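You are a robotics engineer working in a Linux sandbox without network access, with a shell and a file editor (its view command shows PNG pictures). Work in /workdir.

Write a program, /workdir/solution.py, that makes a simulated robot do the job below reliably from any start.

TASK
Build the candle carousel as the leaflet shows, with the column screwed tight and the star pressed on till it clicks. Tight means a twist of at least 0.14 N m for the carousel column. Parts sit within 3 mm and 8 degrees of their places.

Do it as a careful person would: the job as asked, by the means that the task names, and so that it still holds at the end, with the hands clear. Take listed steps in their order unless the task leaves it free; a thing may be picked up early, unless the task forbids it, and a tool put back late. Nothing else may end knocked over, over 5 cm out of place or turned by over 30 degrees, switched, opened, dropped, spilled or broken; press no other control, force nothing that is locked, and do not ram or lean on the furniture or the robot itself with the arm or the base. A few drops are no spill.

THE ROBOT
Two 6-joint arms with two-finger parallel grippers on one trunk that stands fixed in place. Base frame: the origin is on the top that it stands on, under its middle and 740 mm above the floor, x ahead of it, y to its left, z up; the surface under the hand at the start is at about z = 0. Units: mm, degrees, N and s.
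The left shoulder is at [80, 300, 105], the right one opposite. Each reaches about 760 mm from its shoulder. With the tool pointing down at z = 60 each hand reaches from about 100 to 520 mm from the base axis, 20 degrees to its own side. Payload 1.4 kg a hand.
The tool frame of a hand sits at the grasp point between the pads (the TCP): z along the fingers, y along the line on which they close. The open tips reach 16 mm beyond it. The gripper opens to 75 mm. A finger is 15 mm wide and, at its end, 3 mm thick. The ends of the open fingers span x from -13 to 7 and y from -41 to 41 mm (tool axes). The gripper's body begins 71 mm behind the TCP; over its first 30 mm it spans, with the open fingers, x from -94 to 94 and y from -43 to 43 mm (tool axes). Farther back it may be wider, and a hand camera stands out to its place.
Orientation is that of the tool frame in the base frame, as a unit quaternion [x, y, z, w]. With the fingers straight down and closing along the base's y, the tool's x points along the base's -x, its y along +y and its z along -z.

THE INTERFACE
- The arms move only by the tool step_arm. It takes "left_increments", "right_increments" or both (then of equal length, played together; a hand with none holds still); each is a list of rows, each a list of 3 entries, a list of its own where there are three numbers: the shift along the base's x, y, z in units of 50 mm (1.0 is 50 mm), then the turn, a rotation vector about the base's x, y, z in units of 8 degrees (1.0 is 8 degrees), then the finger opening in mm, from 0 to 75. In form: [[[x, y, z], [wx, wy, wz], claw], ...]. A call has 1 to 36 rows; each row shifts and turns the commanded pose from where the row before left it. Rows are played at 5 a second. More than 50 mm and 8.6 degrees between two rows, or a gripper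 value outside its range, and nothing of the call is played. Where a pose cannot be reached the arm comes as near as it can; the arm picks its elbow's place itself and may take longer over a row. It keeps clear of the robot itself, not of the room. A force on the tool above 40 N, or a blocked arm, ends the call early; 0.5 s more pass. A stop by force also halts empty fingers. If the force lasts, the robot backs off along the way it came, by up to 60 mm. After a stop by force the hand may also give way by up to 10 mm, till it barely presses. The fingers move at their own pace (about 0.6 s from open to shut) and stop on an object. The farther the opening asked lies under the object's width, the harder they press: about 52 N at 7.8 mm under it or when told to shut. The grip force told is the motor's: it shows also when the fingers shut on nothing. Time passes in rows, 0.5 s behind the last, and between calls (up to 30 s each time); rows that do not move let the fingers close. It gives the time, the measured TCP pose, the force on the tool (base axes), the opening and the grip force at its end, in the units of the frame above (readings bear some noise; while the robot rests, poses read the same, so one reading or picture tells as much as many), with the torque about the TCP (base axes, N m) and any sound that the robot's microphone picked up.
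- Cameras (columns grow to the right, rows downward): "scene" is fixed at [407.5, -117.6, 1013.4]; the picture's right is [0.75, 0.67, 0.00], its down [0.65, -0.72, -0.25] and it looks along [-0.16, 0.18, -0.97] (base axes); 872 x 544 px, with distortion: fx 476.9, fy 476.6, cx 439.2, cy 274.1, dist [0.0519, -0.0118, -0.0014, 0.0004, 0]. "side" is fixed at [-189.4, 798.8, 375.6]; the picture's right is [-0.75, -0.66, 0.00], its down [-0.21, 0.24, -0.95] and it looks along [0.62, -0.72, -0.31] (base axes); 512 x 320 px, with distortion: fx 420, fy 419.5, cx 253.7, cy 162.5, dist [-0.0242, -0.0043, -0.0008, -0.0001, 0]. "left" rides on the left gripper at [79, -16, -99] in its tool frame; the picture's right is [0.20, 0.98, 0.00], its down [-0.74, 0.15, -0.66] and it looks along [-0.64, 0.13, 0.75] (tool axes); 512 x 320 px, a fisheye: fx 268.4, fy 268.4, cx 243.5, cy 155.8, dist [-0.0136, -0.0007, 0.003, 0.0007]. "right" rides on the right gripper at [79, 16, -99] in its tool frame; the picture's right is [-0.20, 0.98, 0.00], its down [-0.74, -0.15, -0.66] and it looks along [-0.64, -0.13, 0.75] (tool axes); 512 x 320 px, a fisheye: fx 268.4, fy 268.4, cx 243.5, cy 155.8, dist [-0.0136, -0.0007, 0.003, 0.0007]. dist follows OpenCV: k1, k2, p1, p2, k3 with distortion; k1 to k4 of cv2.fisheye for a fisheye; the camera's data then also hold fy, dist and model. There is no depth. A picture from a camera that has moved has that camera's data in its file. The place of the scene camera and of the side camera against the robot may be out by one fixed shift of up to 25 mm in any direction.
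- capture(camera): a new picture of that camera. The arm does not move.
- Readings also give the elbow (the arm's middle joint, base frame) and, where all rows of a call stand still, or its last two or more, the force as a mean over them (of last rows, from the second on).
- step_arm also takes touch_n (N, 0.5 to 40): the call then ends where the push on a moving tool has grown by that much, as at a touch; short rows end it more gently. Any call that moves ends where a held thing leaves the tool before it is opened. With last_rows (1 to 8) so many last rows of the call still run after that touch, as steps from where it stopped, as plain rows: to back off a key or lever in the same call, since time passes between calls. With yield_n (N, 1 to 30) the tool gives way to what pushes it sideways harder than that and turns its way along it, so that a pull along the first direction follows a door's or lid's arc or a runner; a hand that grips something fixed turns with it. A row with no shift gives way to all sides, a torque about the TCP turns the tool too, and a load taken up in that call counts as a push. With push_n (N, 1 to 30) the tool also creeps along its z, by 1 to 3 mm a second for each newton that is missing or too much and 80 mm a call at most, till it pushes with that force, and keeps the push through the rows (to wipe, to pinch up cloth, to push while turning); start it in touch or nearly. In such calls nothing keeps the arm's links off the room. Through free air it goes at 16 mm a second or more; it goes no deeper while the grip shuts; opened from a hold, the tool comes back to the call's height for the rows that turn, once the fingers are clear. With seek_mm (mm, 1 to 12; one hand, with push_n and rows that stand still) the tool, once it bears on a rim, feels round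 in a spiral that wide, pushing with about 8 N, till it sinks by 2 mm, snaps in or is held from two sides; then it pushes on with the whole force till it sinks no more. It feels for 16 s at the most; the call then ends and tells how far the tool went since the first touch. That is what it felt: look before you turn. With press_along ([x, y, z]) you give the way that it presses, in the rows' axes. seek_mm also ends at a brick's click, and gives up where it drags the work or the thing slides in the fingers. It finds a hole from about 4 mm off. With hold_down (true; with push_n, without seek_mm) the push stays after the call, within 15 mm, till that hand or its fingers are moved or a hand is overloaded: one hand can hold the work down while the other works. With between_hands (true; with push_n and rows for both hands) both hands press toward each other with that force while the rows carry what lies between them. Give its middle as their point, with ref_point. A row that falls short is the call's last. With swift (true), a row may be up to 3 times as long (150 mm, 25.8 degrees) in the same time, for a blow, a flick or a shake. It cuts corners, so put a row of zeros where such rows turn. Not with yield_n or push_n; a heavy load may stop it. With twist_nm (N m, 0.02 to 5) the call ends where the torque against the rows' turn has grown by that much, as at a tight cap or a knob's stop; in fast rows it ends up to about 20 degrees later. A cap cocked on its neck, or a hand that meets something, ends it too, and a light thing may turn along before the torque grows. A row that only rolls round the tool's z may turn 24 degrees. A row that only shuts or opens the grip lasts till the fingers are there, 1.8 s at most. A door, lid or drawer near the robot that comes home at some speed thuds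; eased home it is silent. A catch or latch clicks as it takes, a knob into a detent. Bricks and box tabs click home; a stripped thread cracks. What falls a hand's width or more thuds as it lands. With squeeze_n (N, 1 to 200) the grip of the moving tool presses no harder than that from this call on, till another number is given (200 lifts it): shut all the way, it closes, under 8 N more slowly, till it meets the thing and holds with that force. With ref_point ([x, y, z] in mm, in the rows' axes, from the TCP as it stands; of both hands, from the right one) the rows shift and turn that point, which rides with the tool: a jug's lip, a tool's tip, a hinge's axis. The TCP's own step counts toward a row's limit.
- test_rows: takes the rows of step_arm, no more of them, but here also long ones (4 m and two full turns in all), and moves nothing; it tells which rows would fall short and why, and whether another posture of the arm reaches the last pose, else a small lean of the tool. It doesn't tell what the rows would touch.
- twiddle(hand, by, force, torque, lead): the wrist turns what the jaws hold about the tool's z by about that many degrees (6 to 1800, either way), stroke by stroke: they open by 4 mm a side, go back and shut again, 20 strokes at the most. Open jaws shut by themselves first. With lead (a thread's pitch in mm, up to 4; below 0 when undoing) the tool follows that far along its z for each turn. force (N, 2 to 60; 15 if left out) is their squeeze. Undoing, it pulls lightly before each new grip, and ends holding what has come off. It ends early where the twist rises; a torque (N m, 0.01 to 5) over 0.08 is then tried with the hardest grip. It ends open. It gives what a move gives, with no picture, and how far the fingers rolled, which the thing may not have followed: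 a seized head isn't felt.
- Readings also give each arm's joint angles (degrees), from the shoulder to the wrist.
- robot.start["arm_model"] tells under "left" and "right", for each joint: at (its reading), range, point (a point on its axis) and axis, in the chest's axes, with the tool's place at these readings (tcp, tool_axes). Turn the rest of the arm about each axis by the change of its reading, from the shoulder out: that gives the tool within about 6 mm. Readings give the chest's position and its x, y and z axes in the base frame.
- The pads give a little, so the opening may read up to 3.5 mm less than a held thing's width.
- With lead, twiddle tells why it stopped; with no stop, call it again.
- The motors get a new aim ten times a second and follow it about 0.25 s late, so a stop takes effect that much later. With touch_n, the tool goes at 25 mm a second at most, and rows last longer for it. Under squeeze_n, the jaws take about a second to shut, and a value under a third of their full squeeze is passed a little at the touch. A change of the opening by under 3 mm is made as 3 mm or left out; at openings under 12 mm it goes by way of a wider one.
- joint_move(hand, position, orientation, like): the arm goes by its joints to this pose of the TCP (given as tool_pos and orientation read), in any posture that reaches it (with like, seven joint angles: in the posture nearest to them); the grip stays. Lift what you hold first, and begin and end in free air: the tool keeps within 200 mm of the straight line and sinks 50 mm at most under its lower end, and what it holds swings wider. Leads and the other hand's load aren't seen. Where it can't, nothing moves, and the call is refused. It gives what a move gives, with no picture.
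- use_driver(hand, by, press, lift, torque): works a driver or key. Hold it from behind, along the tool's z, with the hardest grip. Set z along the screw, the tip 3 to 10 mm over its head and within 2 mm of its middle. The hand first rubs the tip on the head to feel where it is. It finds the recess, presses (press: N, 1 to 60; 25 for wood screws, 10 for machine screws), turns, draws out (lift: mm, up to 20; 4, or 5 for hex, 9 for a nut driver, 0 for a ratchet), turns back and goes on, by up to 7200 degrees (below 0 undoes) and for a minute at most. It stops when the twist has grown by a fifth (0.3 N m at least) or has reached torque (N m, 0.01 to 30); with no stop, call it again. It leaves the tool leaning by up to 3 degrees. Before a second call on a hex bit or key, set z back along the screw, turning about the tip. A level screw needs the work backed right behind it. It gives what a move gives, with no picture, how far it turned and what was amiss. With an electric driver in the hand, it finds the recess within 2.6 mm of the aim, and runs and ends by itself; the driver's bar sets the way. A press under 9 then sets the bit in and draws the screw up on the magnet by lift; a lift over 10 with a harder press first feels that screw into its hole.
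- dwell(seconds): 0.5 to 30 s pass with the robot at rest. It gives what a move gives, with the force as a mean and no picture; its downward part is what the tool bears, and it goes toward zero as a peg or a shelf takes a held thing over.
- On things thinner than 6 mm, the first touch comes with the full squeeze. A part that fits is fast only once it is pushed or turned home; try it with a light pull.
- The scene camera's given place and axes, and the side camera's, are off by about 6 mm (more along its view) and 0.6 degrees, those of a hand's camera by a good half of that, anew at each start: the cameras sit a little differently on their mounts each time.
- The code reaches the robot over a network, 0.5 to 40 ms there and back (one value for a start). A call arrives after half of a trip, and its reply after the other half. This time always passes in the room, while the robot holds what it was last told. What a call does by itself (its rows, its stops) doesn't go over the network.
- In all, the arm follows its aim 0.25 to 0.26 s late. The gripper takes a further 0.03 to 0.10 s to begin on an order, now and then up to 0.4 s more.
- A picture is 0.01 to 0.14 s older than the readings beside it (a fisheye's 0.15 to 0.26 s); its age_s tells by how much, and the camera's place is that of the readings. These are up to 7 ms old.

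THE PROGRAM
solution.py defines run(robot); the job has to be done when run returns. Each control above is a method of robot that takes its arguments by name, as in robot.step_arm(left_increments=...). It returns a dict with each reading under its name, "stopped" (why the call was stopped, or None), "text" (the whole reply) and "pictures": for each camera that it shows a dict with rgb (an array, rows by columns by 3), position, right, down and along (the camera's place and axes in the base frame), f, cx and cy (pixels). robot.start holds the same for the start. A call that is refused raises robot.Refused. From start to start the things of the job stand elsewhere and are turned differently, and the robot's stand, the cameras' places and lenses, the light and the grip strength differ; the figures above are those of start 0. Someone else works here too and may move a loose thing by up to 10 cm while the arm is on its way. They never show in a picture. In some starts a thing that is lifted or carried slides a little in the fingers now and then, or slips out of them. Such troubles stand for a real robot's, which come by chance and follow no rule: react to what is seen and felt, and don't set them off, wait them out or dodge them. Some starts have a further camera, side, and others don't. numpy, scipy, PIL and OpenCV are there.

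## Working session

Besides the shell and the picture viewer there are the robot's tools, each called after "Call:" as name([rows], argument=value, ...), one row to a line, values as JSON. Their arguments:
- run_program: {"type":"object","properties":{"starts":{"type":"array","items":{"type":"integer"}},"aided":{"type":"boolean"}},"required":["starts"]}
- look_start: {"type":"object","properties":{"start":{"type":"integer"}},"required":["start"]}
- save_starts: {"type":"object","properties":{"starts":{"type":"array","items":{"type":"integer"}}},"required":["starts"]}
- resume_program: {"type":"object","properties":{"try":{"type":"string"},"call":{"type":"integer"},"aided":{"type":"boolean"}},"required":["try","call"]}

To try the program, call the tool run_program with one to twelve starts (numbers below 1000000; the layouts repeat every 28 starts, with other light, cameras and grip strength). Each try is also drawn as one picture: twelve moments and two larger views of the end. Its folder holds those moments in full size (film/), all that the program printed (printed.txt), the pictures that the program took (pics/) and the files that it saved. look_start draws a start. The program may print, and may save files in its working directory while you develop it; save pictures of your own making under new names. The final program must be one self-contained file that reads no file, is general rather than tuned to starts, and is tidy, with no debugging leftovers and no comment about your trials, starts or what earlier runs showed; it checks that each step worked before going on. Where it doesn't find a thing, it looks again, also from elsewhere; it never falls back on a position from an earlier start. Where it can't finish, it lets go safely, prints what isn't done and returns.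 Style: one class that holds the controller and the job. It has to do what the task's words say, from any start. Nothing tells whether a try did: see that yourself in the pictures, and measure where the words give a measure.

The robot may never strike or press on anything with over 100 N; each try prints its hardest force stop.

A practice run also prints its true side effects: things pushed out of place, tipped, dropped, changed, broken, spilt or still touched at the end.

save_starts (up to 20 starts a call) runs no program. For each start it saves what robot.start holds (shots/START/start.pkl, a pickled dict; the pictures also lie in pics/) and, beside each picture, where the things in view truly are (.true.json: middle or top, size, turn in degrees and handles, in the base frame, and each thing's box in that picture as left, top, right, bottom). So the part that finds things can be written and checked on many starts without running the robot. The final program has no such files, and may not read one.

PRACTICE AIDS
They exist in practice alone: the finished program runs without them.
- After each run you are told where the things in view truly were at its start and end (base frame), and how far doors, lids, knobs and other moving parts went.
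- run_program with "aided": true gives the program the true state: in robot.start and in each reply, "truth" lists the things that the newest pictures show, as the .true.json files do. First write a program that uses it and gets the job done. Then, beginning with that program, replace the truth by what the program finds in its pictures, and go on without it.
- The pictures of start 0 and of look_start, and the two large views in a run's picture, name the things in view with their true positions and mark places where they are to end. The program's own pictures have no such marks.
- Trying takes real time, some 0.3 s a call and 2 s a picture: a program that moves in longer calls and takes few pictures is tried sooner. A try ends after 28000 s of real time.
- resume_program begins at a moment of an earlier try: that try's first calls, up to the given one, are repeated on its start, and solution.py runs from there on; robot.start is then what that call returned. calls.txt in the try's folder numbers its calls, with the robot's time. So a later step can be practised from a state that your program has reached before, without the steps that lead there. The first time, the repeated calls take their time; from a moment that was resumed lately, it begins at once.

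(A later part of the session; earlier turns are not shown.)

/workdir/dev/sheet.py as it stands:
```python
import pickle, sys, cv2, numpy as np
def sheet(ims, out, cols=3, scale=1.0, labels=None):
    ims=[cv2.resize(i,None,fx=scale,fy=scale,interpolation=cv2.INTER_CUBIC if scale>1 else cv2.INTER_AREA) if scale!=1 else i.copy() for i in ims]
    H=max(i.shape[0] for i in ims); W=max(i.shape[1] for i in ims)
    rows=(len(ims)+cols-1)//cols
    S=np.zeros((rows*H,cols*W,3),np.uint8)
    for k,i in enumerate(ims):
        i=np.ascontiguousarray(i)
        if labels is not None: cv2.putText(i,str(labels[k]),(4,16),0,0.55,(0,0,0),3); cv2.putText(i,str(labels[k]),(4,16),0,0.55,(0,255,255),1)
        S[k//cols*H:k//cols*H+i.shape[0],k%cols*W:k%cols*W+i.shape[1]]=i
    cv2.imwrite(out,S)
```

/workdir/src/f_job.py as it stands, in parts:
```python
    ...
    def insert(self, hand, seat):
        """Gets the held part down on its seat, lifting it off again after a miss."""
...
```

Call:
run_program(starts=[3,5,25,2,4,6,7,8,10,13], aided=true)

```text
start 3: the program ran to its end; ended at 1314 s after 702 calls; force stops 0; side effects: none; picture: runs/035_start3/film.png
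truly, at the start (base frame, mm): carousel dish middle [282.0, -65.0, 21.0], turned -118.0 degrees; short red candle middle [220.0, 216.0, 51.0], turned -90.0 degrees; short red candle middle [220.0, 172.0, 51.0], turned -90.0 degrees; short red candle middle [220.0, 128.0, 51.0], turned -90.0 degrees; short red candle middle [220.0, 84.0, 51.0], turned -90.0 degrees; bell yoke middle [128.0, -243.0, 18.0], turned 94.0 degrees; chime bell middle [145.0, -479.0, 20.0], turned 69.0 degrees; chime bell middle [180.0, -336.0, 20.0], turned -88.0 degrees; carousel collar middle [406.0, 199.0, 19.0], turned -80.0 degrees; vane wheel middle [398.0, -380.0, 20.0], turned -42.0 degrees; carousel column middle [380.0, -245.0, 97.0], turned -90.0 degrees; top star middle [387.0, 252.0, 15.0], turned -39.0 degrees; carousel leaflet middle [545.0, 117.0, 133.0], turned -90.0 degrees; candle rack middle [220.0, 150.0, 18.0], turned -90.0 degrees; blue prep board middle [290.0, -100.0, 4.0], turned -90.0 degrees
truly, at the end (base frame, mm): carousel dish middle [283.0, -66.0, 21.0], turned -119.0 degrees; short red candle middle [266.0, -6.0, 54.0], turned -165.0 degrees; short red candle middle [223.0, -83.0, 54.0], turned -138.0 degrees; short red candle middle [343.0, -49.0, 54.0], turned -58.0 degrees; short red candle middle [300.0, -126.0, 54.0], turned -107.0 degrees; bell yoke middle [283.0, -66.0, 137.0], turned 153.0 degrees; chime bell middle [327.0, -89.0, 141.0], turned 163.0 degrees; chime bell middle [239.0, -43.0, 141.0], turned -45.0 degrees; carousel collar middle [283.0, -66.0, 153.0], turned -95.0 degrees; vane wheel middle [283.0, -66.0, 176.0], turned 17.0 degrees; carousel column middle [283.0, -66.0, 111.0], turned -83.0 degrees; top star middle [283.0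, -66.0, 215.0], turned -28.0 degrees; candle rack middle [220.0, 148.0, 18.0], turned -90.0 degrees; blue prep board middle [290.0, -100.0, 4.0], turned -90.0 degrees; carousel leaflet middle [545.0, 117.0, 133.0], turned -90.0 degrees
yoke: no grip brings the yoke to its place
The carousel is built.

start 5: the program ran to its end; ended at 1284 s after 693 calls; force stops 0; side effects: none; picture: runs/035_start5/film.png
truly, at the start (base frame, mm): carousel dish middle [311.0, 113.0, 21.0], turned 32.0 degrees; short red candle middle [270.0, 416.0, 51.0], turned -90.0 degrees; short red candle middle [270.0, 372.0, 51.0], turned -90.0 degrees; short red candle middle [270.0, 328.0, 51.0], turned -90.0 degrees; short red candle middle [270.0, 284.0, 51.0], turned -90.0 degrees; bell yoke middle [221.0, -144.0, 23.0], turned 21.0 degrees; chime bell middle [316.0, -298.0, 20.0], turned -21.0 degrees; chime bell middle [215.0, -297.0, 20.0], turned -9.0 degrees; carousel collar middle [463.0, 222.0, 19.0], turned -115.0 degrees; vane wheel middle [432.0, -163.0, 20.0], turned 32.0 degrees; carousel column middle [430.0, -45.0, 97.0], turned -90.0 degrees; top star middle [369.0, 424.0, 15.0], turned -81.0 degrees; candle rack middle [270.0, 350.0, 18.0], turned -90.0 degrees; carousel leaflet middle [594.0, 300.0, 133.0], turned -89.0 degrees; blue prep board middle [340.0, 100.0, 4.0], turned -90.0 degrees
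truly, at the end (base frame, mm): carousel dish middle [311.0, 113.0, 21.0], turned 32.0 degrees; short red candle middle [251.0, 128.0, 54.0], turned 126.0 degrees; short red candle middle [325.0, 174.0, 54.0], turned -155.0 degrees; short red candle middle [297.0, 53.0, 54.0], turned -120.0 degrees; short red candle middle [372.0, 99.0, 54.0], turned -87.0 degrees; bell yoke middle [311.0, 114.0, 137.0], turned 30.0 degrees; chime bell middle [269.0, 88.0, 141.0], turned 27.0 degrees; chime bell middle [354.0, 140.0, 141.0], turned 9.0 degrees; carousel collar middle [311.0, 113.0, 153.0], turned -143.0 degrees; vane wheel middle [311.0, 114.0, 176.0], turned 31.0 degrees; carousel column middle [311.0, 113.0, 111.0], turned -77.0 degrees; top star middle [311.0, 113.0, 215.0], turned -149.0 degrees; candle rack middle [270.0, 348.0, 18.0], turned -90.0 degrees; blue prep board middle [340.0, 100.0, 4.0], turned -90.0 degrees; carousel leaflet middle [594.0, 300.0, 133.0], turned -89.0 degrees
The carousel is built.

start 25: the program ran to its end; ended at 1571 s after 749 calls; force stops 0; side effects: none; picture: runs/035_start25/film.png
truly, at the start (base frame, mm): carousel dish middle [290.0, 150.0, 21.0], turned -90.0 degrees; short red candle middle [220.0, 466.0, 51.0], turned -90.0 degrees; short red candle middle [220.0, 422.0, 51.0], turned -90.0 degrees; short red candle middle [220.0, 378.0, 51.0], turned -90.0 degrees; short red candle middle [220.0, 334.0, 51.0], turned -90.0 degrees; bell yoke middle [153.0, -6.0, 23.0], turned -169.0 degrees; chime bell middle [147.0, -226.0, 20.0], turned 93.0 degrees; chime bell middle [263.0, -224.0, 20.0], turned 89.0 degrees; carousel collar middle [381.0, 483.0, 19.0], turned -73.0 degrees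; vane wheel middle [434.0, -167.0, 20.0], turned -128.0 degrees; carousel column middle [380.0, 5.0, 97.0], turned -90.0 degrees; top star middle [305.0, 532.0, 15.0], turned -83.0 degrees; candle rack middle [220.0, 400.0, 18.0], turned -90.0 degrees; carousel leaflet middle [543.0, 354.0, 133.0], turned -90.0 degrees; blue prep board middle [290.0, 150.0, 4.0], turned -90.0 degrees
truly, at the end (base frame, mm): carousel dish middle [290.0, 152.0, 21.0], turned -91.0 degrees; short red candle middle [248.0, 197.0, 54.0], turned 173.0 degrees; short red candle middle [245.0, 109.0, 54.0], turned 165.0 degrees; short red candle middle [335.0, 194.0, 54.0], turned -165.0 degrees; short red candle middle [333.0, 107.0, 54.0], turned -108.0 degrees; bell yoke middle [290.0, 152.0, 137.0], turned -91.0 degrees; chime bell middle [289.0, 101.0, 141.0], turned 152.0 degrees; chime bell middle [291.0, 202.0, 141.0], turned 138.0 degrees; carousel collar middle [290.0, 152.0, 153.0], turned -134.0 degrees; vane wheel middle [290.0, 152.0, 176.0], turned -91.0 degrees; carousel column middle [290.0, 152.0, 111.0], turned -77.0 degrees; top star middle [290.0, 152.0, 215.0], turned 89.0 degrees; candle rack middle [219.0, 398.0, 18.0], turned -89.0 degrees; blue prep board middle [290.0, 150.0, 4.0], turned -90.0 degrees; carousel leaflet middle [543.0, 354.0, 133.0], turned -90.0 degrees
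column: the dish is not where it was
The carousel is built.

start 2: the program ran to its end; ended at 1202 s after 656 calls; force stops 0; side effects: none; picture: runs/035_start2/film.png
truly, at the start (base frame, mm): carousel dish middle [340.0, 100.0, 21.0], turned -90.0 degrees; short red candle middle [270.0, 416.0, 51.0], turned -90.0 degrees; short red candle middle [270.0, 372.0, 51.0], turned -90.0 degrees; short red candle middle [270.0, 328.0, 51.0], turned -90.0 degrees; short red candle middle [270.0, 284.0, 51.0], turned -90.0 degrees; bell yoke middle [184.0, -68.0, 22.0], turned -179.0 degrees; chime bell middle [333.0, -296.0, 20.0], turned 54.0 degrees; chime bell middle [252.0, -117.0, 20.0], turned 7.0 degrees; carousel collar middle [386.0, 345.0, 19.0], turned 177.0 degrees; vane wheel middle [448.0, -166.0, 20.0], turned -171.0 degrees; carousel column middle [430.0, -45.0, 97.0], turned -90.0 degrees; top star middle [355.0, 269.0, 15.0], turned 150.0 degrees; candle rack middle [270.0, 350.0, 18.0], turned -90.0 degrees; carousel leaflet middle [598.0, 306.0, 133.0], turned -91.0 degrees; blue prep board middle [340.0, 100.0, 4.0], turned -90.0 degrees
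truly, at the end (base frame, mm): carousel dish middle [340.0, 99.0, 21.0], turned -91.0 degrees; short red candle middle [297.0, 144.0, 54.0], turned -166.0 degrees; short red candle middle [296.0, 56.0, 54.0], turned 104.0 degrees; short red candle middle [384.0, 143.0, 54.0], turned -46.0 degrees; short red candle middle [384.0, 55.0, 54.0], turned -123.0 degrees; bell yoke middle [341.0, 100.0, 137.0], turned -92.0 degrees; chime bell middle [339.0, 50.0, 141.0], turned 99.0 degrees; chime bell middle [343.0, 150.0, 141.0], turned 40.0 degrees; carousel collar middle [340.0, 99.0, 153.0], turned 131.0 degrees; vane wheel middle [340.0, 99.0, 176.0], turned -135.0 degrees; carousel column middle [340.0, 99.0, 111.0], turned -61.0 degrees; top star middle [340.0, 99.0, 215.0], turned 88.0 degrees; candle rack middle [269.0, 349.0, 18.0], turned -90.0 degrees; blue prep board middle [340.0, 100.0, 4.0], turned -90.0 degrees; carousel leaflet middle [598.0, 306.0, 133.0], turned -91.0 degrees
The carousel is built.

start 4: the program ran to its end; ended at 1138 s after 622 calls; force stops 0; side effects: none; picture: runs/035_start4/film.png
truly, at the start (base frame, mm): carousel dish middle [330.0, 1.0, 21.0], turned -90.0 degrees; short red candle middle [262.0, 317.0, 51.0], turned -90.0 degrees; short red candle middle [262.0, 273.0, 51.0], turned -90.0 degrees; short red candle middle [261.0, 229.0, 51.0], turned -90.0 degrees; short red candle middle [261.0, 185.0, 51.0], turned -90.0 degrees; bell yoke middle [293.0, -137.0, 23.0], turned 171.0 degrees; chime bell middle [189.0, -14.0, 20.0], turned 27.0 degrees; chime bell middle [312.0, -394.0, 20.0], turned 174.0 degrees; carousel collar middle [370.0, 261.0, 19.0], turned -180.0 degrees; vane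 wheel middle [441.0, -266.0, 20.0], turned 29.0 degrees; carousel column middle [419.0, -145.0, 97.0], turned -90.0 degrees; top star middle [361.0, 338.0, 15.0], turned 41.0 degrees; candle rack middle [262.0, 251.0, 18.0], turned -90.0 degrees; carousel leaflet middle [588.0, 200.0, 133.0], turned -90.0 degrees; blue prep board middle [330.0, 1.0, 4.0], turned -90.0 degrees
truly, at the end (base frame, mm): carousel dish middle [330.0, 0.0, 21.0], turned -90.0 degrees; short red candle middle [287.0, 44.0, 54.0], turned -163.0 degrees; short red candle middle [374.0, 43.0, 54.0], turned -45.0 degrees; short red candle middle [286.0, -44.0, 54.0], turned -122.0 degrees; short red candle middle [374.0, -45.0, 54.0], turned -109.0 degrees; bell yoke middle [330.0, -1.0, 137.0], turned 178.0 degrees; chime bell middle [381.0, -2.0, 141.0], turned 66.0 degrees; chime bell middle [281.0, 1.0, 141.0], turned -129.0 degrees; carousel collar middle [330.0, 0.0, 153.0], turned 147.0 degrees; vane wheel middle [330.0, 0.0, 176.0], turned 90.0 degrees; carousel column middle [330.0, 0.0, 111.0], turned -90.0 degrees; top star middle [330.0, 0.0, 215.0], turned 1.0 degrees; candle rack middle [261.0, 250.0, 18.0], turned -91.0 degrees; carousel leaflet middle [588.0, 200.0, 133.0], turned -90.0 degrees
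The carousel is built.

start 6: the program ran to its end; ended at 1205 s after 628 calls; force stops 0; side effects: none; picture: runs/035_start6/film.png
truly, at the start (base frame, mm): carousel dish middle [282.0, 8.0, 21.0], turned -91.0 degrees; short red candle middle [217.0, 325.0, 51.0], turned -91.0 degrees; short red candle middle [216.0, 281.0, 51.0], turned -91.0 degrees; short red candle middle [216.0, 237.0, 51.0], turned -91.0 degrees; short red candle middle [215.0, 193.0, 51.0], turned -91.0 degrees; bell yoke middle [243.0, -145.0, 23.0], turned -160.0 degrees; chime bell middle [368.0, -219.0, 20.0], turned 125.0 degrees; chime bell middle [177.0, -375.0, 20.0], turned -35.0 degrees; carousel collar middle [401.0, 181.0, 19.0], turned 133.0 degrees; vane wheel middle [346.0, -363.0, 20.0], turned -62.0 degrees; carousel column middle [370.0, -139.0, 97.0], turned -91.0 degrees; top star middle [305.0, 233.0, 15.0], turned 51.0 degrees; carousel leaflet middle [541.0, 199.0, 133.0], turned -91.0 degrees; candle rack middle [216.0, 259.0, 18.0], turned -91.0 degrees; blue prep board middle [282.0, 8.0, 4.0], turned -91.0 degrees
truly, at the end (base frame, mm): carousel dish middle [282.0, 8.0, 21.0], turned -91.0 degrees; short red candle middle [239.0, 53.0, 54.0], turned 178.0 degrees; short red candle middle [327.0, 51.0, 54.0], turned -47.0 degrees; short red candle middle [237.0, -35.0, 54.0], turned -106.0 degrees; short red candle middle [326.0, -37.0, 54.0], turned -107.0 degrees; bell yoke middle [283.0, 8.0, 137.0], turned -180.0 degrees; chime bell middle [233.0, 8.0, 141.0], turned 138.0 degrees; chime bell middle [333.0, 7.0, 141.0], turned -50.0 degrees; carousel collar middle [283.0, 7.0, 153.0], turned 147.0 degrees; vane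 wheel middle [282.0, 8.0, 176.0], turned -2.0 degrees; carousel column middle [282.0, 8.0, 111.0], turned -90.0 degrees; top star middle [282.0, 8.0, 215.0], turned -1.0 degrees; candle rack middle [215.0, 260.0, 18.0], turned -90.0 degrees; carousel leaflet middle [541.0, 199.0, 133.0], turned -91.0 degrees
The carousel is built.

start 7: the program ran to its end; ended at 1272 s after 681 calls; force stops 0; side effects: none; picture: runs/035_start7/film.png
truly, at the start (base frame, mm): carousel dish middle [290.0, -50.0, 21.0], turned -90.0 degrees; short red candle middle [220.0, 266.0, 51.0], turned -90.0 degrees; short red candle middle [220.0, 222.0, 51.0], turned -90.0 degrees; short red candle middle [220.0, 178.0, 51.0], turned -90.0 degrees; short red candle middle [220.0, 134.0, 51.0], turned -90.0 degrees; bell yoke middle [274.0, -264.0, 23.0], turned 143.0 degrees; chime bell middle [149.0, -429.0, 20.0], turned -53.0 degrees; chime bell middle [130.0, -167.0, 17.0], turned 147.0 degrees; carousel collar middle [309.0, 324.0, 19.0], turned 37.0 degrees; vane wheel middle [315.0, -436.0, 20.0], turned 152.0 degrees; carousel column middle [380.0, -195.0, 97.0], turned -90.0 degrees; top star middle [302.0, 154.0, 15.0], turned -14.0 degrees; carousel leaflet middle [553.0, 143.0, 133.0], turned -91.0 degrees; candle rack middle [220.0, 200.0, 18.0], turned -90.0 degrees; blue prep board middle [290.0, -50.0, 4.0], turned -90.0 degrees
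truly, at the end (base frame, mm): carousel dish middle [291.0, -51.0, 21.0], turned -91.0 degrees; short red candle middle [248.0, -6.0, 54.0], turned -151.0 degrees; short red candle middle [336.0, -8.0, 54.0], turned -31.0 degrees; short red candle middle [246.0, -94.0, 54.0], turned -122.0 degrees; short red candle middle [334.0, -95.0, 54.0], turned -106.0 degrees; bell yoke middle [291.0, -50.0, 137.0], turned 180.0 degrees; chime bell middle [341.0, -51.0, 141.0], turned -24.0 degrees; chime bell middle [241.0, -50.0, 141.0], turned -138.0 degrees; carousel collar middle [292.0, -51.0, 153.0], turned 6.0 degrees; vane wheel middle [291.0, -50.0, 176.0], turned -137.0 degrees; carousel column middle [291.0, -51.0, 111.0], turned -90.0 degrees; top star middle [291.0, -51.0, 216.0], turned -5.0 degrees; candle rack middle [221.0, 197.0, 18.0], turned -90.0 degrees; blue prep board middle [290.0, -50.0, 4.0], turned -90.0 degrees; carousel leaflet middle [553.0, 143.0, 133.0], turned -91.0 degrees
yoke: something is in the way of the left hand
star: no grip brings the star to its place
star: no grip brings the star to its place
star: no grip brings the star to its place
star: no grip brings the star to its place
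star: no grip brings the star to its place
star: no grip brings the star to its place
star: no grip brings the star to its place
star: no grip brings the star to its place
Not done: the star is not fast

start 8: the program ran to its end; ended at 1757 s after 552 calls; force stops 0; side effects: none; picture: runs/035_start8/film.png
truly, at the start (base frame, mm): carousel dish middle [311.0, -28.0, 21.0], turned -13.0 degrees; short red candle middle [220.0, 266.0, 51.0], turned -90.0 degrees; short red candle middle [220.0, 222.0, 51.0], turned -90.0 degrees; short red candle middle [220.0, 178.0, 51.0], turned -90.0 degrees; short red candle middle [220.0, 134.0, 51.0], turned -90.0 degrees; bell yoke middle [250.0, -194.0, 23.0], turned -169.0 degrees; chime bell middle [172.0, -463.0, 17.0], turned -160.0 degrees; chime bell middle [208.0, -266.0, 20.0], turned 110.0 degrees; carousel collar middle [289.0, 297.0, 19.0], turned -139.0 degrees; vane wheel middle [399.0, -400.0, 20.0], turned 75.0 degrees; carousel column middle [380.0, -195.0, 97.0], turned -90.0 degrees; top star middle [359.0, 177.0, 15.0], turned 7.0 degrees; candle rack middle [220.0, 200.0, 18.0], turned -90.0 degrees; carousel leaflet middle [548.0, 95.0, 133.0], turned -91.0 degrees; blue prep board middle [290.0, -50.0, 4.0], turned -90.0 degrees
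truly, at the end (base frame, mm): carousel dish middle [311.0, -28.0, 21.0], turned -13.0 degrees; short red candle middle [220.0, 266.0, 51.0], turned -90.0 degrees; short red candle middle [220.0, 222.0, 51.0], turned -90.0 degrees; short red candle middle [220.0, 178.0, 51.0], turned -90.0 degrees; short red candle middle [220.0, 134.0, 51.0], turned -90.0 degrees; bell yoke middle [250.0, -194.0, 23.0], turned -169.0 degrees; chime bell middle [172.0, -463.0, 17.0], turned -160.0 degrees; chime bell middle [208.0, -266.0, 20.0], turned 110.0 degrees; carousel collar middle [289.0, 297.0, 19.0], turned -139.0 degrees; vane wheel middle [399.0, -400.0, 20.0], turned 75.0 degrees; carousel column middle [287.0, -5.0, 105.0], turned -91.0 degrees; top star middle [359.0, 177.0, 15.0], turned 7.0 degrees; candle rack middle [220.0, 200.0, 18.0], turned -90.0 degrees; blue prep board middle [290.0, -50.0, 4.0], turned -90.0 degrees
column: the left hand was held up: stopped in row 8 (left hand): the held thing left the tool; the commanded pose is now the measured one
column: the column can't be found
column: the column can't be found
column: the column can't be found
column: the column is not where it was
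column: the column is not where it was
column: the column can't be found
column: the column can't be found
column: the column can't be found
Stopped: the column can't be mounted
Not done: the candle is not mounted, the candle 2 is not mounted, the candle 3 is not mounted, the candle 4 is not mounted, the wheel is not mounted, the yoke is not mounted, the star is not mounted, the collar is not mounted, the bell is not mounted, the bell 2 is not mounted, the column is not mounted

start 10: the program ran to its end; ended at 1214 s after 638 calls; force stops 0; side effects: none; picture: runs/035_start10/film.png
truly, at the start (base frame, mm): carousel dish middle [323.0, -18.0, 21.0], turned -90.0 degrees; short red candle middle [254.0, 298.0, 51.0], turned -90.0 degrees; short red candle middle [253.0, 254.0, 51.0], turned -90.0 degrees; short red candle middle [253.0, 210.0, 51.0], turned -90.0 degrees; short red candle middle [253.0, 166.0, 51.0], turned -90.0 degrees; bell yoke middle [212.0, -168.0, 23.0], turned -158.0 degrees; chime bell middle [214.0, -416.0, 20.0], turned -151.0 degrees; chime bell middle [202.0, -342.0, 20.0], turned -168.0 degrees; carousel collar middle [367.0, 216.0, 19.0], turned -35.0 degrees; vane wheel middle [451.0, -292.0, 20.0], turned -127.0 degrees; carousel column middle [413.0, -163.0, 97.0], turned -90.0 degrees; top star middle [441.0, 172.0, 15.0], turned 104.0 degrees; candle rack middle [253.0, 232.0, 18.0], turned -90.0 degrees; carousel leaflet middle [596.0, 122.0, 133.0], turned -87.0 degrees; blue prep board middle [323.0, -18.0, 4.0], turned -90.0 degrees
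truly, at the end (base frame, mm): carousel dish middle [324.0, -19.0, 21.0], turned -91.0 degrees; short red candle middle [281.0, 26.0, 54.0], turned -150.0 degrees; short red candle middle [368.0, 25.0, 54.0], turned -134.0 degrees; short red candle middle [279.0, -62.0, 54.0], turned -119.0 degrees; short red candle middle [367.0, -63.0, 54.0], turned -104.0 degrees; bell yoke middle [324.0, -19.0, 137.0], turned 178.0 degrees; chime bell middle [274.0, -18.0, 141.0], turned -113.0 degrees; chime bell middle [375.0, -22.0, 141.0], turned -172.0 degrees; carousel collar middle [324.0, -18.0, 153.0], turned -51.0 degrees; vane wheel middle [324.0, -18.0, 176.0], turned -91.0 degrees; carousel column middle [324.0, -19.0, 111.0], turned -90.0 degrees; top star middle [324.0, -19.0, 215.0], turned 179.0 degrees; candle rack middle [255.0, 229.0, 18.0], turned -89.0 degrees
The carousel is built.

start 13: the program ran to its end; ended at 1214 s after 626 calls; force stops 0; side effects: none; picture: runs/035_start13/film.png
truly, at the start (base frame, mm): carousel dish middle [340.0, 100.0, 21.0], turned -90.0 degrees; short red candle middle [270.0, 416.0, 51.0], turned -90.0 degrees; short red candle middle [270.0, 372.0, 51.0], turned -90.0 degrees; short red candle middle [270.0, 328.0, 51.0], turned -90.0 degrees; short red candle middle [270.0, 284.0, 51.0], turned -90.0 degrees; bell yoke middle [181.0, -117.0, 20.0], turned -75.0 degrees; chime bell middle [461.0, -113.0, 20.0], turned 57.0 degrees; chime bell middle [347.0, -151.0, 20.0], turned -104.0 degrees; carousel collar middle [324.0, 395.0, 19.0], turned 113.0 degrees; vane wheel middle [479.0, -238.0, 20.0], turned -116.0 degrees; carousel column middle [430.0, -45.0, 97.0], turned -90.0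 degrees; top star middle [429.0, 428.0, 15.0], turned -166.0 degrees; candle rack middle [270.0, 350.0, 18.0], turned -90.0 degrees; carousel leaflet middle [606.0, 348.0, 133.0], turned -91.0 degrees; blue prep board middle [340.0, 100.0, 4.0], turned -90.0 degrees
truly, at the end (base frame, mm): carousel dish middle [342.0, 99.0, 21.0], turned -92.0 degrees; short red candle middle [299.0, 144.0, 54.0], turned -94.0 degrees; short red candle middle [296.0, 57.0, 54.0], turned 103.0 degrees; short red candle middle [386.0, 142.0, 54.0], turned -51.0 degrees; short red candle middle [384.0, 54.0, 54.0], turned -122.0 degrees; bell yoke middle [342.0, 99.0, 137.0], turned 88.0 degrees; chime bell middle [343.0, 148.0, 141.0], turned 72.0 degrees; chime bell middle [341.0, 49.0, 141.0], turned -76.0 degrees; carousel collar middle [342.0, 99.0, 153.0], turned 112.0 degrees; vane wheel middle [342.0, 99.0, 176.0], turned -92.0 degrees; carousel column middle [342.0, 99.0, 111.0], turned -61.0 degrees; top star middle [342.0, 99.0, 215.0], turned 89.0 degrees; candle rack middle [268.0, 349.0, 18.0], turned -91.0 degrees; blue prep board middle [340.0, 100.0, 4.0], turned -90.0 degrees; carousel leaflet middle [606.0, 348.0, 133.0], turned -91.0 degrees
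The carousel is built.
```

```bash
cd /workdir; grep -n "mount column" runs/035_start8/log.txt | head -3; sed -n '/CHECKPOINT column_0/,$p' runs/035_start8/log.txt | head -75 | cut -c1-200
```

```text
46:  66    60  > mount column
66:  92    66  > mount column
159: 154   102  > mount column
  66    60  CHECKPOINT column_0 call 66
  66    60  > mount column
  66    60   > find column
  68    60    look mat:0.81/242 sur 1
  68    62    hunt column right True [0.6  0.59 0.59 0.32 0.59] [ 378. -190.   97.] yaw -4 tilt 0 TRUE ([380.0, -195.0, 97.0], -90.0, 0)
  68    63   plan column left tilt 50 stop None
  68    63   > pick left hand column
  72    63    recover column True [0.47 0.47 0.48 0.46] 291 moved [ 1.6 -0.9  0. ] [-0.  0.  0.]
  72    64    look column:0.47/292 sur 6
  74    64    look column:0.56/334 sur 1
  81    64    trim [ 0.7 -1.4 -2.6  0.   0.   0. ] -> [ 0.4  0.4  0.5  0.3  0.3 -0. ] 6
  82    64    look column:0.54/334 sur 2
  83    64    grip column gap 25.7 pad in part [-0.3  0.3 76.9]
  83    64   > lift left hand
  85    64    look column:0.54/304 sur 4
  85    64   > come_over left hand
  87    65    look column:0.42/301 sur 1
  90    65    look dish:0.60/1734 column:0.50/386 sur 5
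  91    66      reply ['stopped in row 8 (left hand): the held thing left the tool']
  91    66    !! RuntimeError('the left hand was held up: stopped in row 8 (left hand): the held thing left the tool; the commanded pose is now the measured one') 
  91    66  > back_off
  92    66  > mount column
  92    66   > find column
  96    67    look column:0.08/265 sur 1 AMISS column
  96    67    recover dish True [0.62 0.62 0.62 0.62] 517 moved [0.  0.1 0. ] [-0.   0.  -0.2]
  96    67    look column:0.07/265 sur 0 AMISS column
  96    67    recover column via dish False
  96    67    > find dish
  98    68     look dish:0.59/761 sur 4
 101    68    look column:0.09/266 sur 1 AMISS column
 101    69    recover dish True [0.53 0.54 0.53 0.53] 480 moved [ 0.1 -0.1  0. ] [-0.   0.   0.3]
 101    69    look column:0.10/266 sur 1 AMISS column
 101    69    recover column via dish False
 101    71    hunt column left False [0.15 0.16 0.23 0.16 0.21] [307. -23. 115.] yaw 2 tilt 0 TRUE ([288.0, -5.0, 105.0], -92.0, 0)
 101    71    > overview
 111    73    hunt column scene False [0.56 0.33 0.26 0.13 0.2 ] [307. -23. 115.] yaw 2 tilt 0 TRUE ([288.0, -5.0, 105.0], -92.0, 0)
 114    73    look  sur 1 AMISS column
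 114    74    recover dish False [0. 0. 0. 0.] 0 moved [0. 0. 0.] [0. 0. 0.]
 114    74    recover column via dish False
 114    74    hunt column right False [] [307. -23. 115.] yaw 2 tilt 0 TRUE ([288.0, -5.0, 105.0], -92.0, 0)
 117    74    look  sur 3 AMISS column
 117    74    recover dish False [0. 0. 0. 0.] 0 moved [0. 0. 0.] [0. 0. 0.]
 117    74    recover column via dish False
 117    76    hunt column left False [0.08 0.17 0.13 0.11 0.12] [307. -23. 115.] yaw 3 tilt 0 TRUE ([288.0, -5.0, 105.0], -92.0, 0)
 120    77    look  sur 1 AMISS column
 120    77    recover dish False [0. 0. 0. 0.] 0 moved [0. 0. 0.] [0. 0. 0.]
 120    77    recover column via dish False
 120    77    hunt column left False [0.2] [307. -23. 115.] yaw 3 tilt 0 TRUE ([288.0, -5.0, 105.0], -92.0, 0)
 122    78    look column:0.13/205 yoke:0.38/117 sur 2 AMISS column
 122    78    recover dish True [0.6 0.6 0.6 0.6] 693 moved [0. 0. 0.] [-0.1  0.  -0.1]
 122    78    look column:0.11/205 yoke:0.37/117 sur 1 AMISS column
 122    78    recover column via dish False
 122    80    hunt column left False [0.41 0.37 0.41 0.39 0.42] [307. -23. 115.] yaw 2 tilt 0 TRUE ([288.0, -5.0, 105.0], -92.0, 0)
 124    81    look column:0.19/57 sur 4 AMISS column
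 124    81    recover dish True [0.56 0.56 0.56 0.56] 568 moved [0.1 0.1 0. ] [-0.  -0.  -0.1]
 124    81    look column:0.19/57 sur 1 AMISS column
 124    81    recover column via dish False
 124    82    hunt column left False [0.27 0.4  0.63 0.69 0.24] [307. -22. 115.] yaw 2 tilt 0 TRUE ([288.0, -5.0, 105.0], -92.0, 0)
 127    83    look column:0.07/257 sur 1 AMISS column
 127    83    recover dish True [0.65 0.64 0.65 0.65] 607 moved [-0.1 -0.1  0. ] [ 0.  -0.  -0.1]
 127    83    look column:0.07/253 sur 1 AMISS column
 127    83    recover column via dish False
 127    85    hunt column right False [0.19 0.33 0.32 0.28 0.31] [307. -23. 115.] yaw 2 tilt 0 TRUE ([288.0, -5.0, 105.0], -92.0, 0)
 129    85    look  sur 3 AMISS column
 129    86    recover dish True [0.61 0.61 0.61 0.61] 393 moved [-0.5 -0.2  0. ] [ 0.  -0.1 -0.3]
 129    86    look bell 2:0.00/6 sur 1 AMISS column
 129    86    recover column via dish False
 129    87    hunt column right False [0.21 0.23 0.25 0.22 0.07] [306. -23. 115.] yaw 2 tilt 0 TRUE ([288.0, -5.0, 105.0], -92.0, 0)
 132    87    look column:0.12/118 sur 3 AMISS column
 132    88    recover dish True [0.53 0.53 0.53 0.53] 558 moved [ 0.3  0.  -0. ] [-0.  -0.   0.3]
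 132    88    look column:0.12/119 sur 0 AMISS column
 132    88    recover column via dish False
 132    89    hunt column left False [0.66 0.6  0.64 0.42 0.37] [306. -22. 115.] yaw 2 tilt 0 TRUE ([288.0, -5.0, 105.0], -92.0, 0)
 134    90    look column:0.00/8 candle 3:0.08/9 sur 4 AMISS column
 134    90    recover dish True [0.59 0.59 0.6  0.59] 306 moved [-0.3  0.1 -0. ] [0.  0.  0.7]
```

```bash
cd /workdir && grep -n -B14 -A6 "something is in the way" runs/035_start7/log.txt | cut -c1-200; grep -n -B8 -A3 "no grip" runs/035_start7/log.txt | head -24 | cut -c1-200; grep -n -B6 -A10 "dish is not where" runs/035_start25/log.txt | cut -c1-200
```

```text
248- 343   105    offset [-0.4 -0.1  0.1] rot [ 0.5  0.5 -0. ] F [ 0.4 -0.2  1.4] 
249- 343   105   > release right hand dish
250- 347   105   look dish:0.63/1211 candle 4:0.68/143 sur 1
251- 347   105   offset [-0.7  0.   0.1] rot [ 0.1  0.2 -0. ] F  
252- 347   105  CHECKPOINT yoke_0 call 347
253- 347   105  > mount yoke
254- 347   105   > find yoke
255- 351   106    look mat:0.83/178 sur 5
256- 351   109    hunt yoke right True [0.72 0.73 0.73 0.3  0.28] [ 263. -263.   22.] yaw 144 tilt 0 TRUE ([274.0, -264.0, 23.0], 143.0, 0)
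257- 351   110   plan yoke left tilt 35 stop None
258- 351   110   > pick left hand yoke
259- 355   111    recover yoke True [0.72 0.72 0.72 0.72] 305 moved [ 0.2  0.8 -0. ] [ 0.1 -0.   0.2]
260- 355   111    look yoke:0.71/306 sur 1
261- 357   111    look yoke:0.73/367 dish:0.36/8 sur 8
262: 366   111    !! RuntimeError('something is in the way of the left hand') 
263- 366   111  > back_off
264- 366   111  > mount yoke
265- 366   111   > find yoke
266- 371   112    look mat:0.83/181 yoke:0.17/254 sur 1
267- 371   116    hunt yoke right True [0.75 0.75 0.32 0.75 0.31] [ 268. -261.   22.] yaw 146 tilt 0 TRUE ([280.0, -262.0, 23.0], 145.0, 0)
268- 371   117   plan yoke right tilt 28 stop None
501- 652   176    look column:0.55/28 star:0.71/107 candle 3:0.31/8 sur 2
502- 652   176    offset [-0.2 -0.2 -0.2] rot [ 0.4 -0.4 -0.1] F [-1.8  0.9 -0.9] [('star', [291.0, -51.0, 218.0], -3.0, 1)]
503- 652   176   > release left hand column
504- 656   176   look column:0.52/29 star:0.71/209 candle 3:0.31/8 sur 3
505- 656   176   offset [ 0.3  0.  -1.8] rot [ 0.7 -0.7 -2.4] F  [('star', [291.0, -51.0, 216.0], -5.0, 0)]
506- 656   176  > mount star
507- 656   176   > find star
508- 660   177    look star:0.70/120 candle:0.33/11 collar:0.26/7 sur 2
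509: 660   177   !! RuntimeError('no grip brings the star to its place') 
510- 660   177  > back_off
511- 660   177  > mount star
512- 660   177   > find star
513- 661   177    look star:0.69/120 candle:0.33/11 collar:0.27/7 sur 1
514: 661   177   !! RuntimeError('no grip brings the star to its place') 
515- 661   177  > back_off
516- 661   177  > mount star
517- 661   177   > find star
518- 663   178    look star:0.72/122 collar:0.33/7 column:0.36/20 sur 2
519: 663   178   !! RuntimeError('no grip brings the star to its place') 
520- 663   178  > back_off
521- 663   178  > mount star
522- 663   178   > find star
523- 665   178    look star:0.71/120 collar:0.26/7 sur 1
524: 665   178   !! RuntimeError('no grip brings the star to its place') 
120- 170   123    offset [-0.  -0.  -0.5] rot [-0.1 -0.  -0. ] F  [('column', [290.0, 151.0, 114.0], 55.0, 0)]
121- 170   123    trim [ 0.6  0.6  0.2 -0.2 -0.6  0.1] ->  0
122- 176   124    recover dish False [0.34 0.36 0.36 0.36] 1330 moved [0. 0. 0.] [0. 0. 0.]
123- 176   124    look dish:0.35/1308 column:0.27/566 rack:0.18/224 candle:0.34/152 candle 2:0.26/20 candle 3:0.16/29 candle 4:0.12/32 wheel:0.38/71 star:0.16/51 collar:0.05/30 sur 2 AMISS dish column
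124- 176   124    offset [ 0.   0.  -0.5] rot [0. 0. 0.] F  [('column', [290.0, 151.0, 114.0], -59.0, 0)]
125- 176   125    recover dish False [0.35 0.33 0.36 0.36] 1307 moved [0. 0. 0.] [0. 0. 0.]
126: 176   125    !! RuntimeError('the dish is not where it was') 
127- 176   125  > back_off
128- 176   125  > mount column
129- 176   125   > find dish
130- 180   126    look dish:0.44/874 sur 6
131- 180   126   > find column
132- 182   127    look column:0.47/276 sur 3
133- 182   127   plan column left tilt 50 stop None
134- 182   128   > pick left hand column
135- 185   128    recover dish True [0.56 0.56 0.56 0.56] 399 moved [ 0.  -0.6 -0. ] [0.  0.  0.2]
136- 185   128    look column:0.51/314 sur 2
```

```bash
cd /workdir && python - <<'EOF'
import cv2,glob,sys
sys.path.insert(0,'dev')
from sheet import *
fs=['035_start8/ov/0089l','035_start8/ov/0090r','035_start8/ov/0096?','035_start8/ov/0101?','035_start25/ov/0175l','035_start25/ov/0176r']
ims=[cv2.imread(glob.glob('runs/'+f+'.jpg')[0]) for f in fs]
sheet(ims,'tmp/a.png',2,0.75,fs)
EOF
grep -E "^(35[6-9]|36[0-6]) " runs/035_start7/moves.txt | cut -c1-110; grep -E "^(17[0-7]) " runs/035_start25/moves.txt | cut -c1-110
```

```text
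356 l 6 want [ 0.44  6.16 -3.9  -1.34  0.17  0.62] miss [-0.12  0.27 -0.48  0.75 -0.2  -0.03] b [ 0.13 -0.08 -
358 l 4 want [ 0.04  2.26 -2.07 -0.69  0.14  0.09] miss [-0.01  0.35 -0.34  0.77 -0.22  0.11] b [ 0.07  0.04 -
359 l 2 want [ 0.    0.    0.5  -1.48  0.32  0.  ] miss [ 0.14 -0.02  0.18 -0.04 -0.1   0.09] b [ 0.07  0.16 -
360 l 2 want [ 0.    0.    0.   -0.32  0.47 -0.32] miss [-0.2   0.03  0.53 -0.65 -0.27 -0.48] b [ 0.13  0.15 -
361 l 2 want [ 0.    0.   -0.69  0.95 -0.41  0.51] miss [-0.   -0.06  0.48 -0.03 -0.28  0.19] b [ 0.05  0.16 -
362 l 2 want [ 0.    0.   -0.39  0.    0.32  0.  ] miss [-0.04  0.12 -0.93  0.48 -0.06  0.01] b [ 0.05  0.14 -
363 l 2 want [0.   0.   0.56 0.   0.   0.32] miss [-0.    0.02  0.37 -0.29  0.02 -0.  ] b [ 0.03  0.19 -0.92  
364 l 2 want [ 0.   0.   0.  -0.4  0.   0. ] miss [-0.    0.01 -0.11 -0.12  0.   -0.01] b [ 0.03  0.19 -0.83  
365 l 2 want [0.   0.   0.   0.32 0.   0.  ] miss [ 0.02  0.02  0.75 -0.28  0.    0.09] b [ 0.03  0.2  -0.88  
366 l 2 want [ 0.    0.   -0.98  0.56  0.   -0.32] miss [ 0.21 -0.05 -0.95  0.64 -0.02 -0.11] b [ 0.03  0.21 -
172 r 25 want [ 22.81 -12.95  24.43 -25.7   92.83 117.63] miss [-0.03 -0.19 -0.04 -0.39  0.79 -0.47] b [-0.09 
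174 r 26 want [ -23.34   19.77  -36.34   36.87  -95.73 -125.1 ] miss [ 0.05  1.57 -2.56  1.85 -0.04  0.12] b [
177 r 23 want [-63.58 -97.15  65.1  -14.53  51.49  78.39] miss [-0.57 -0.57  0.09 -0.24 -0.11 -0.42] b [-0.04 
```

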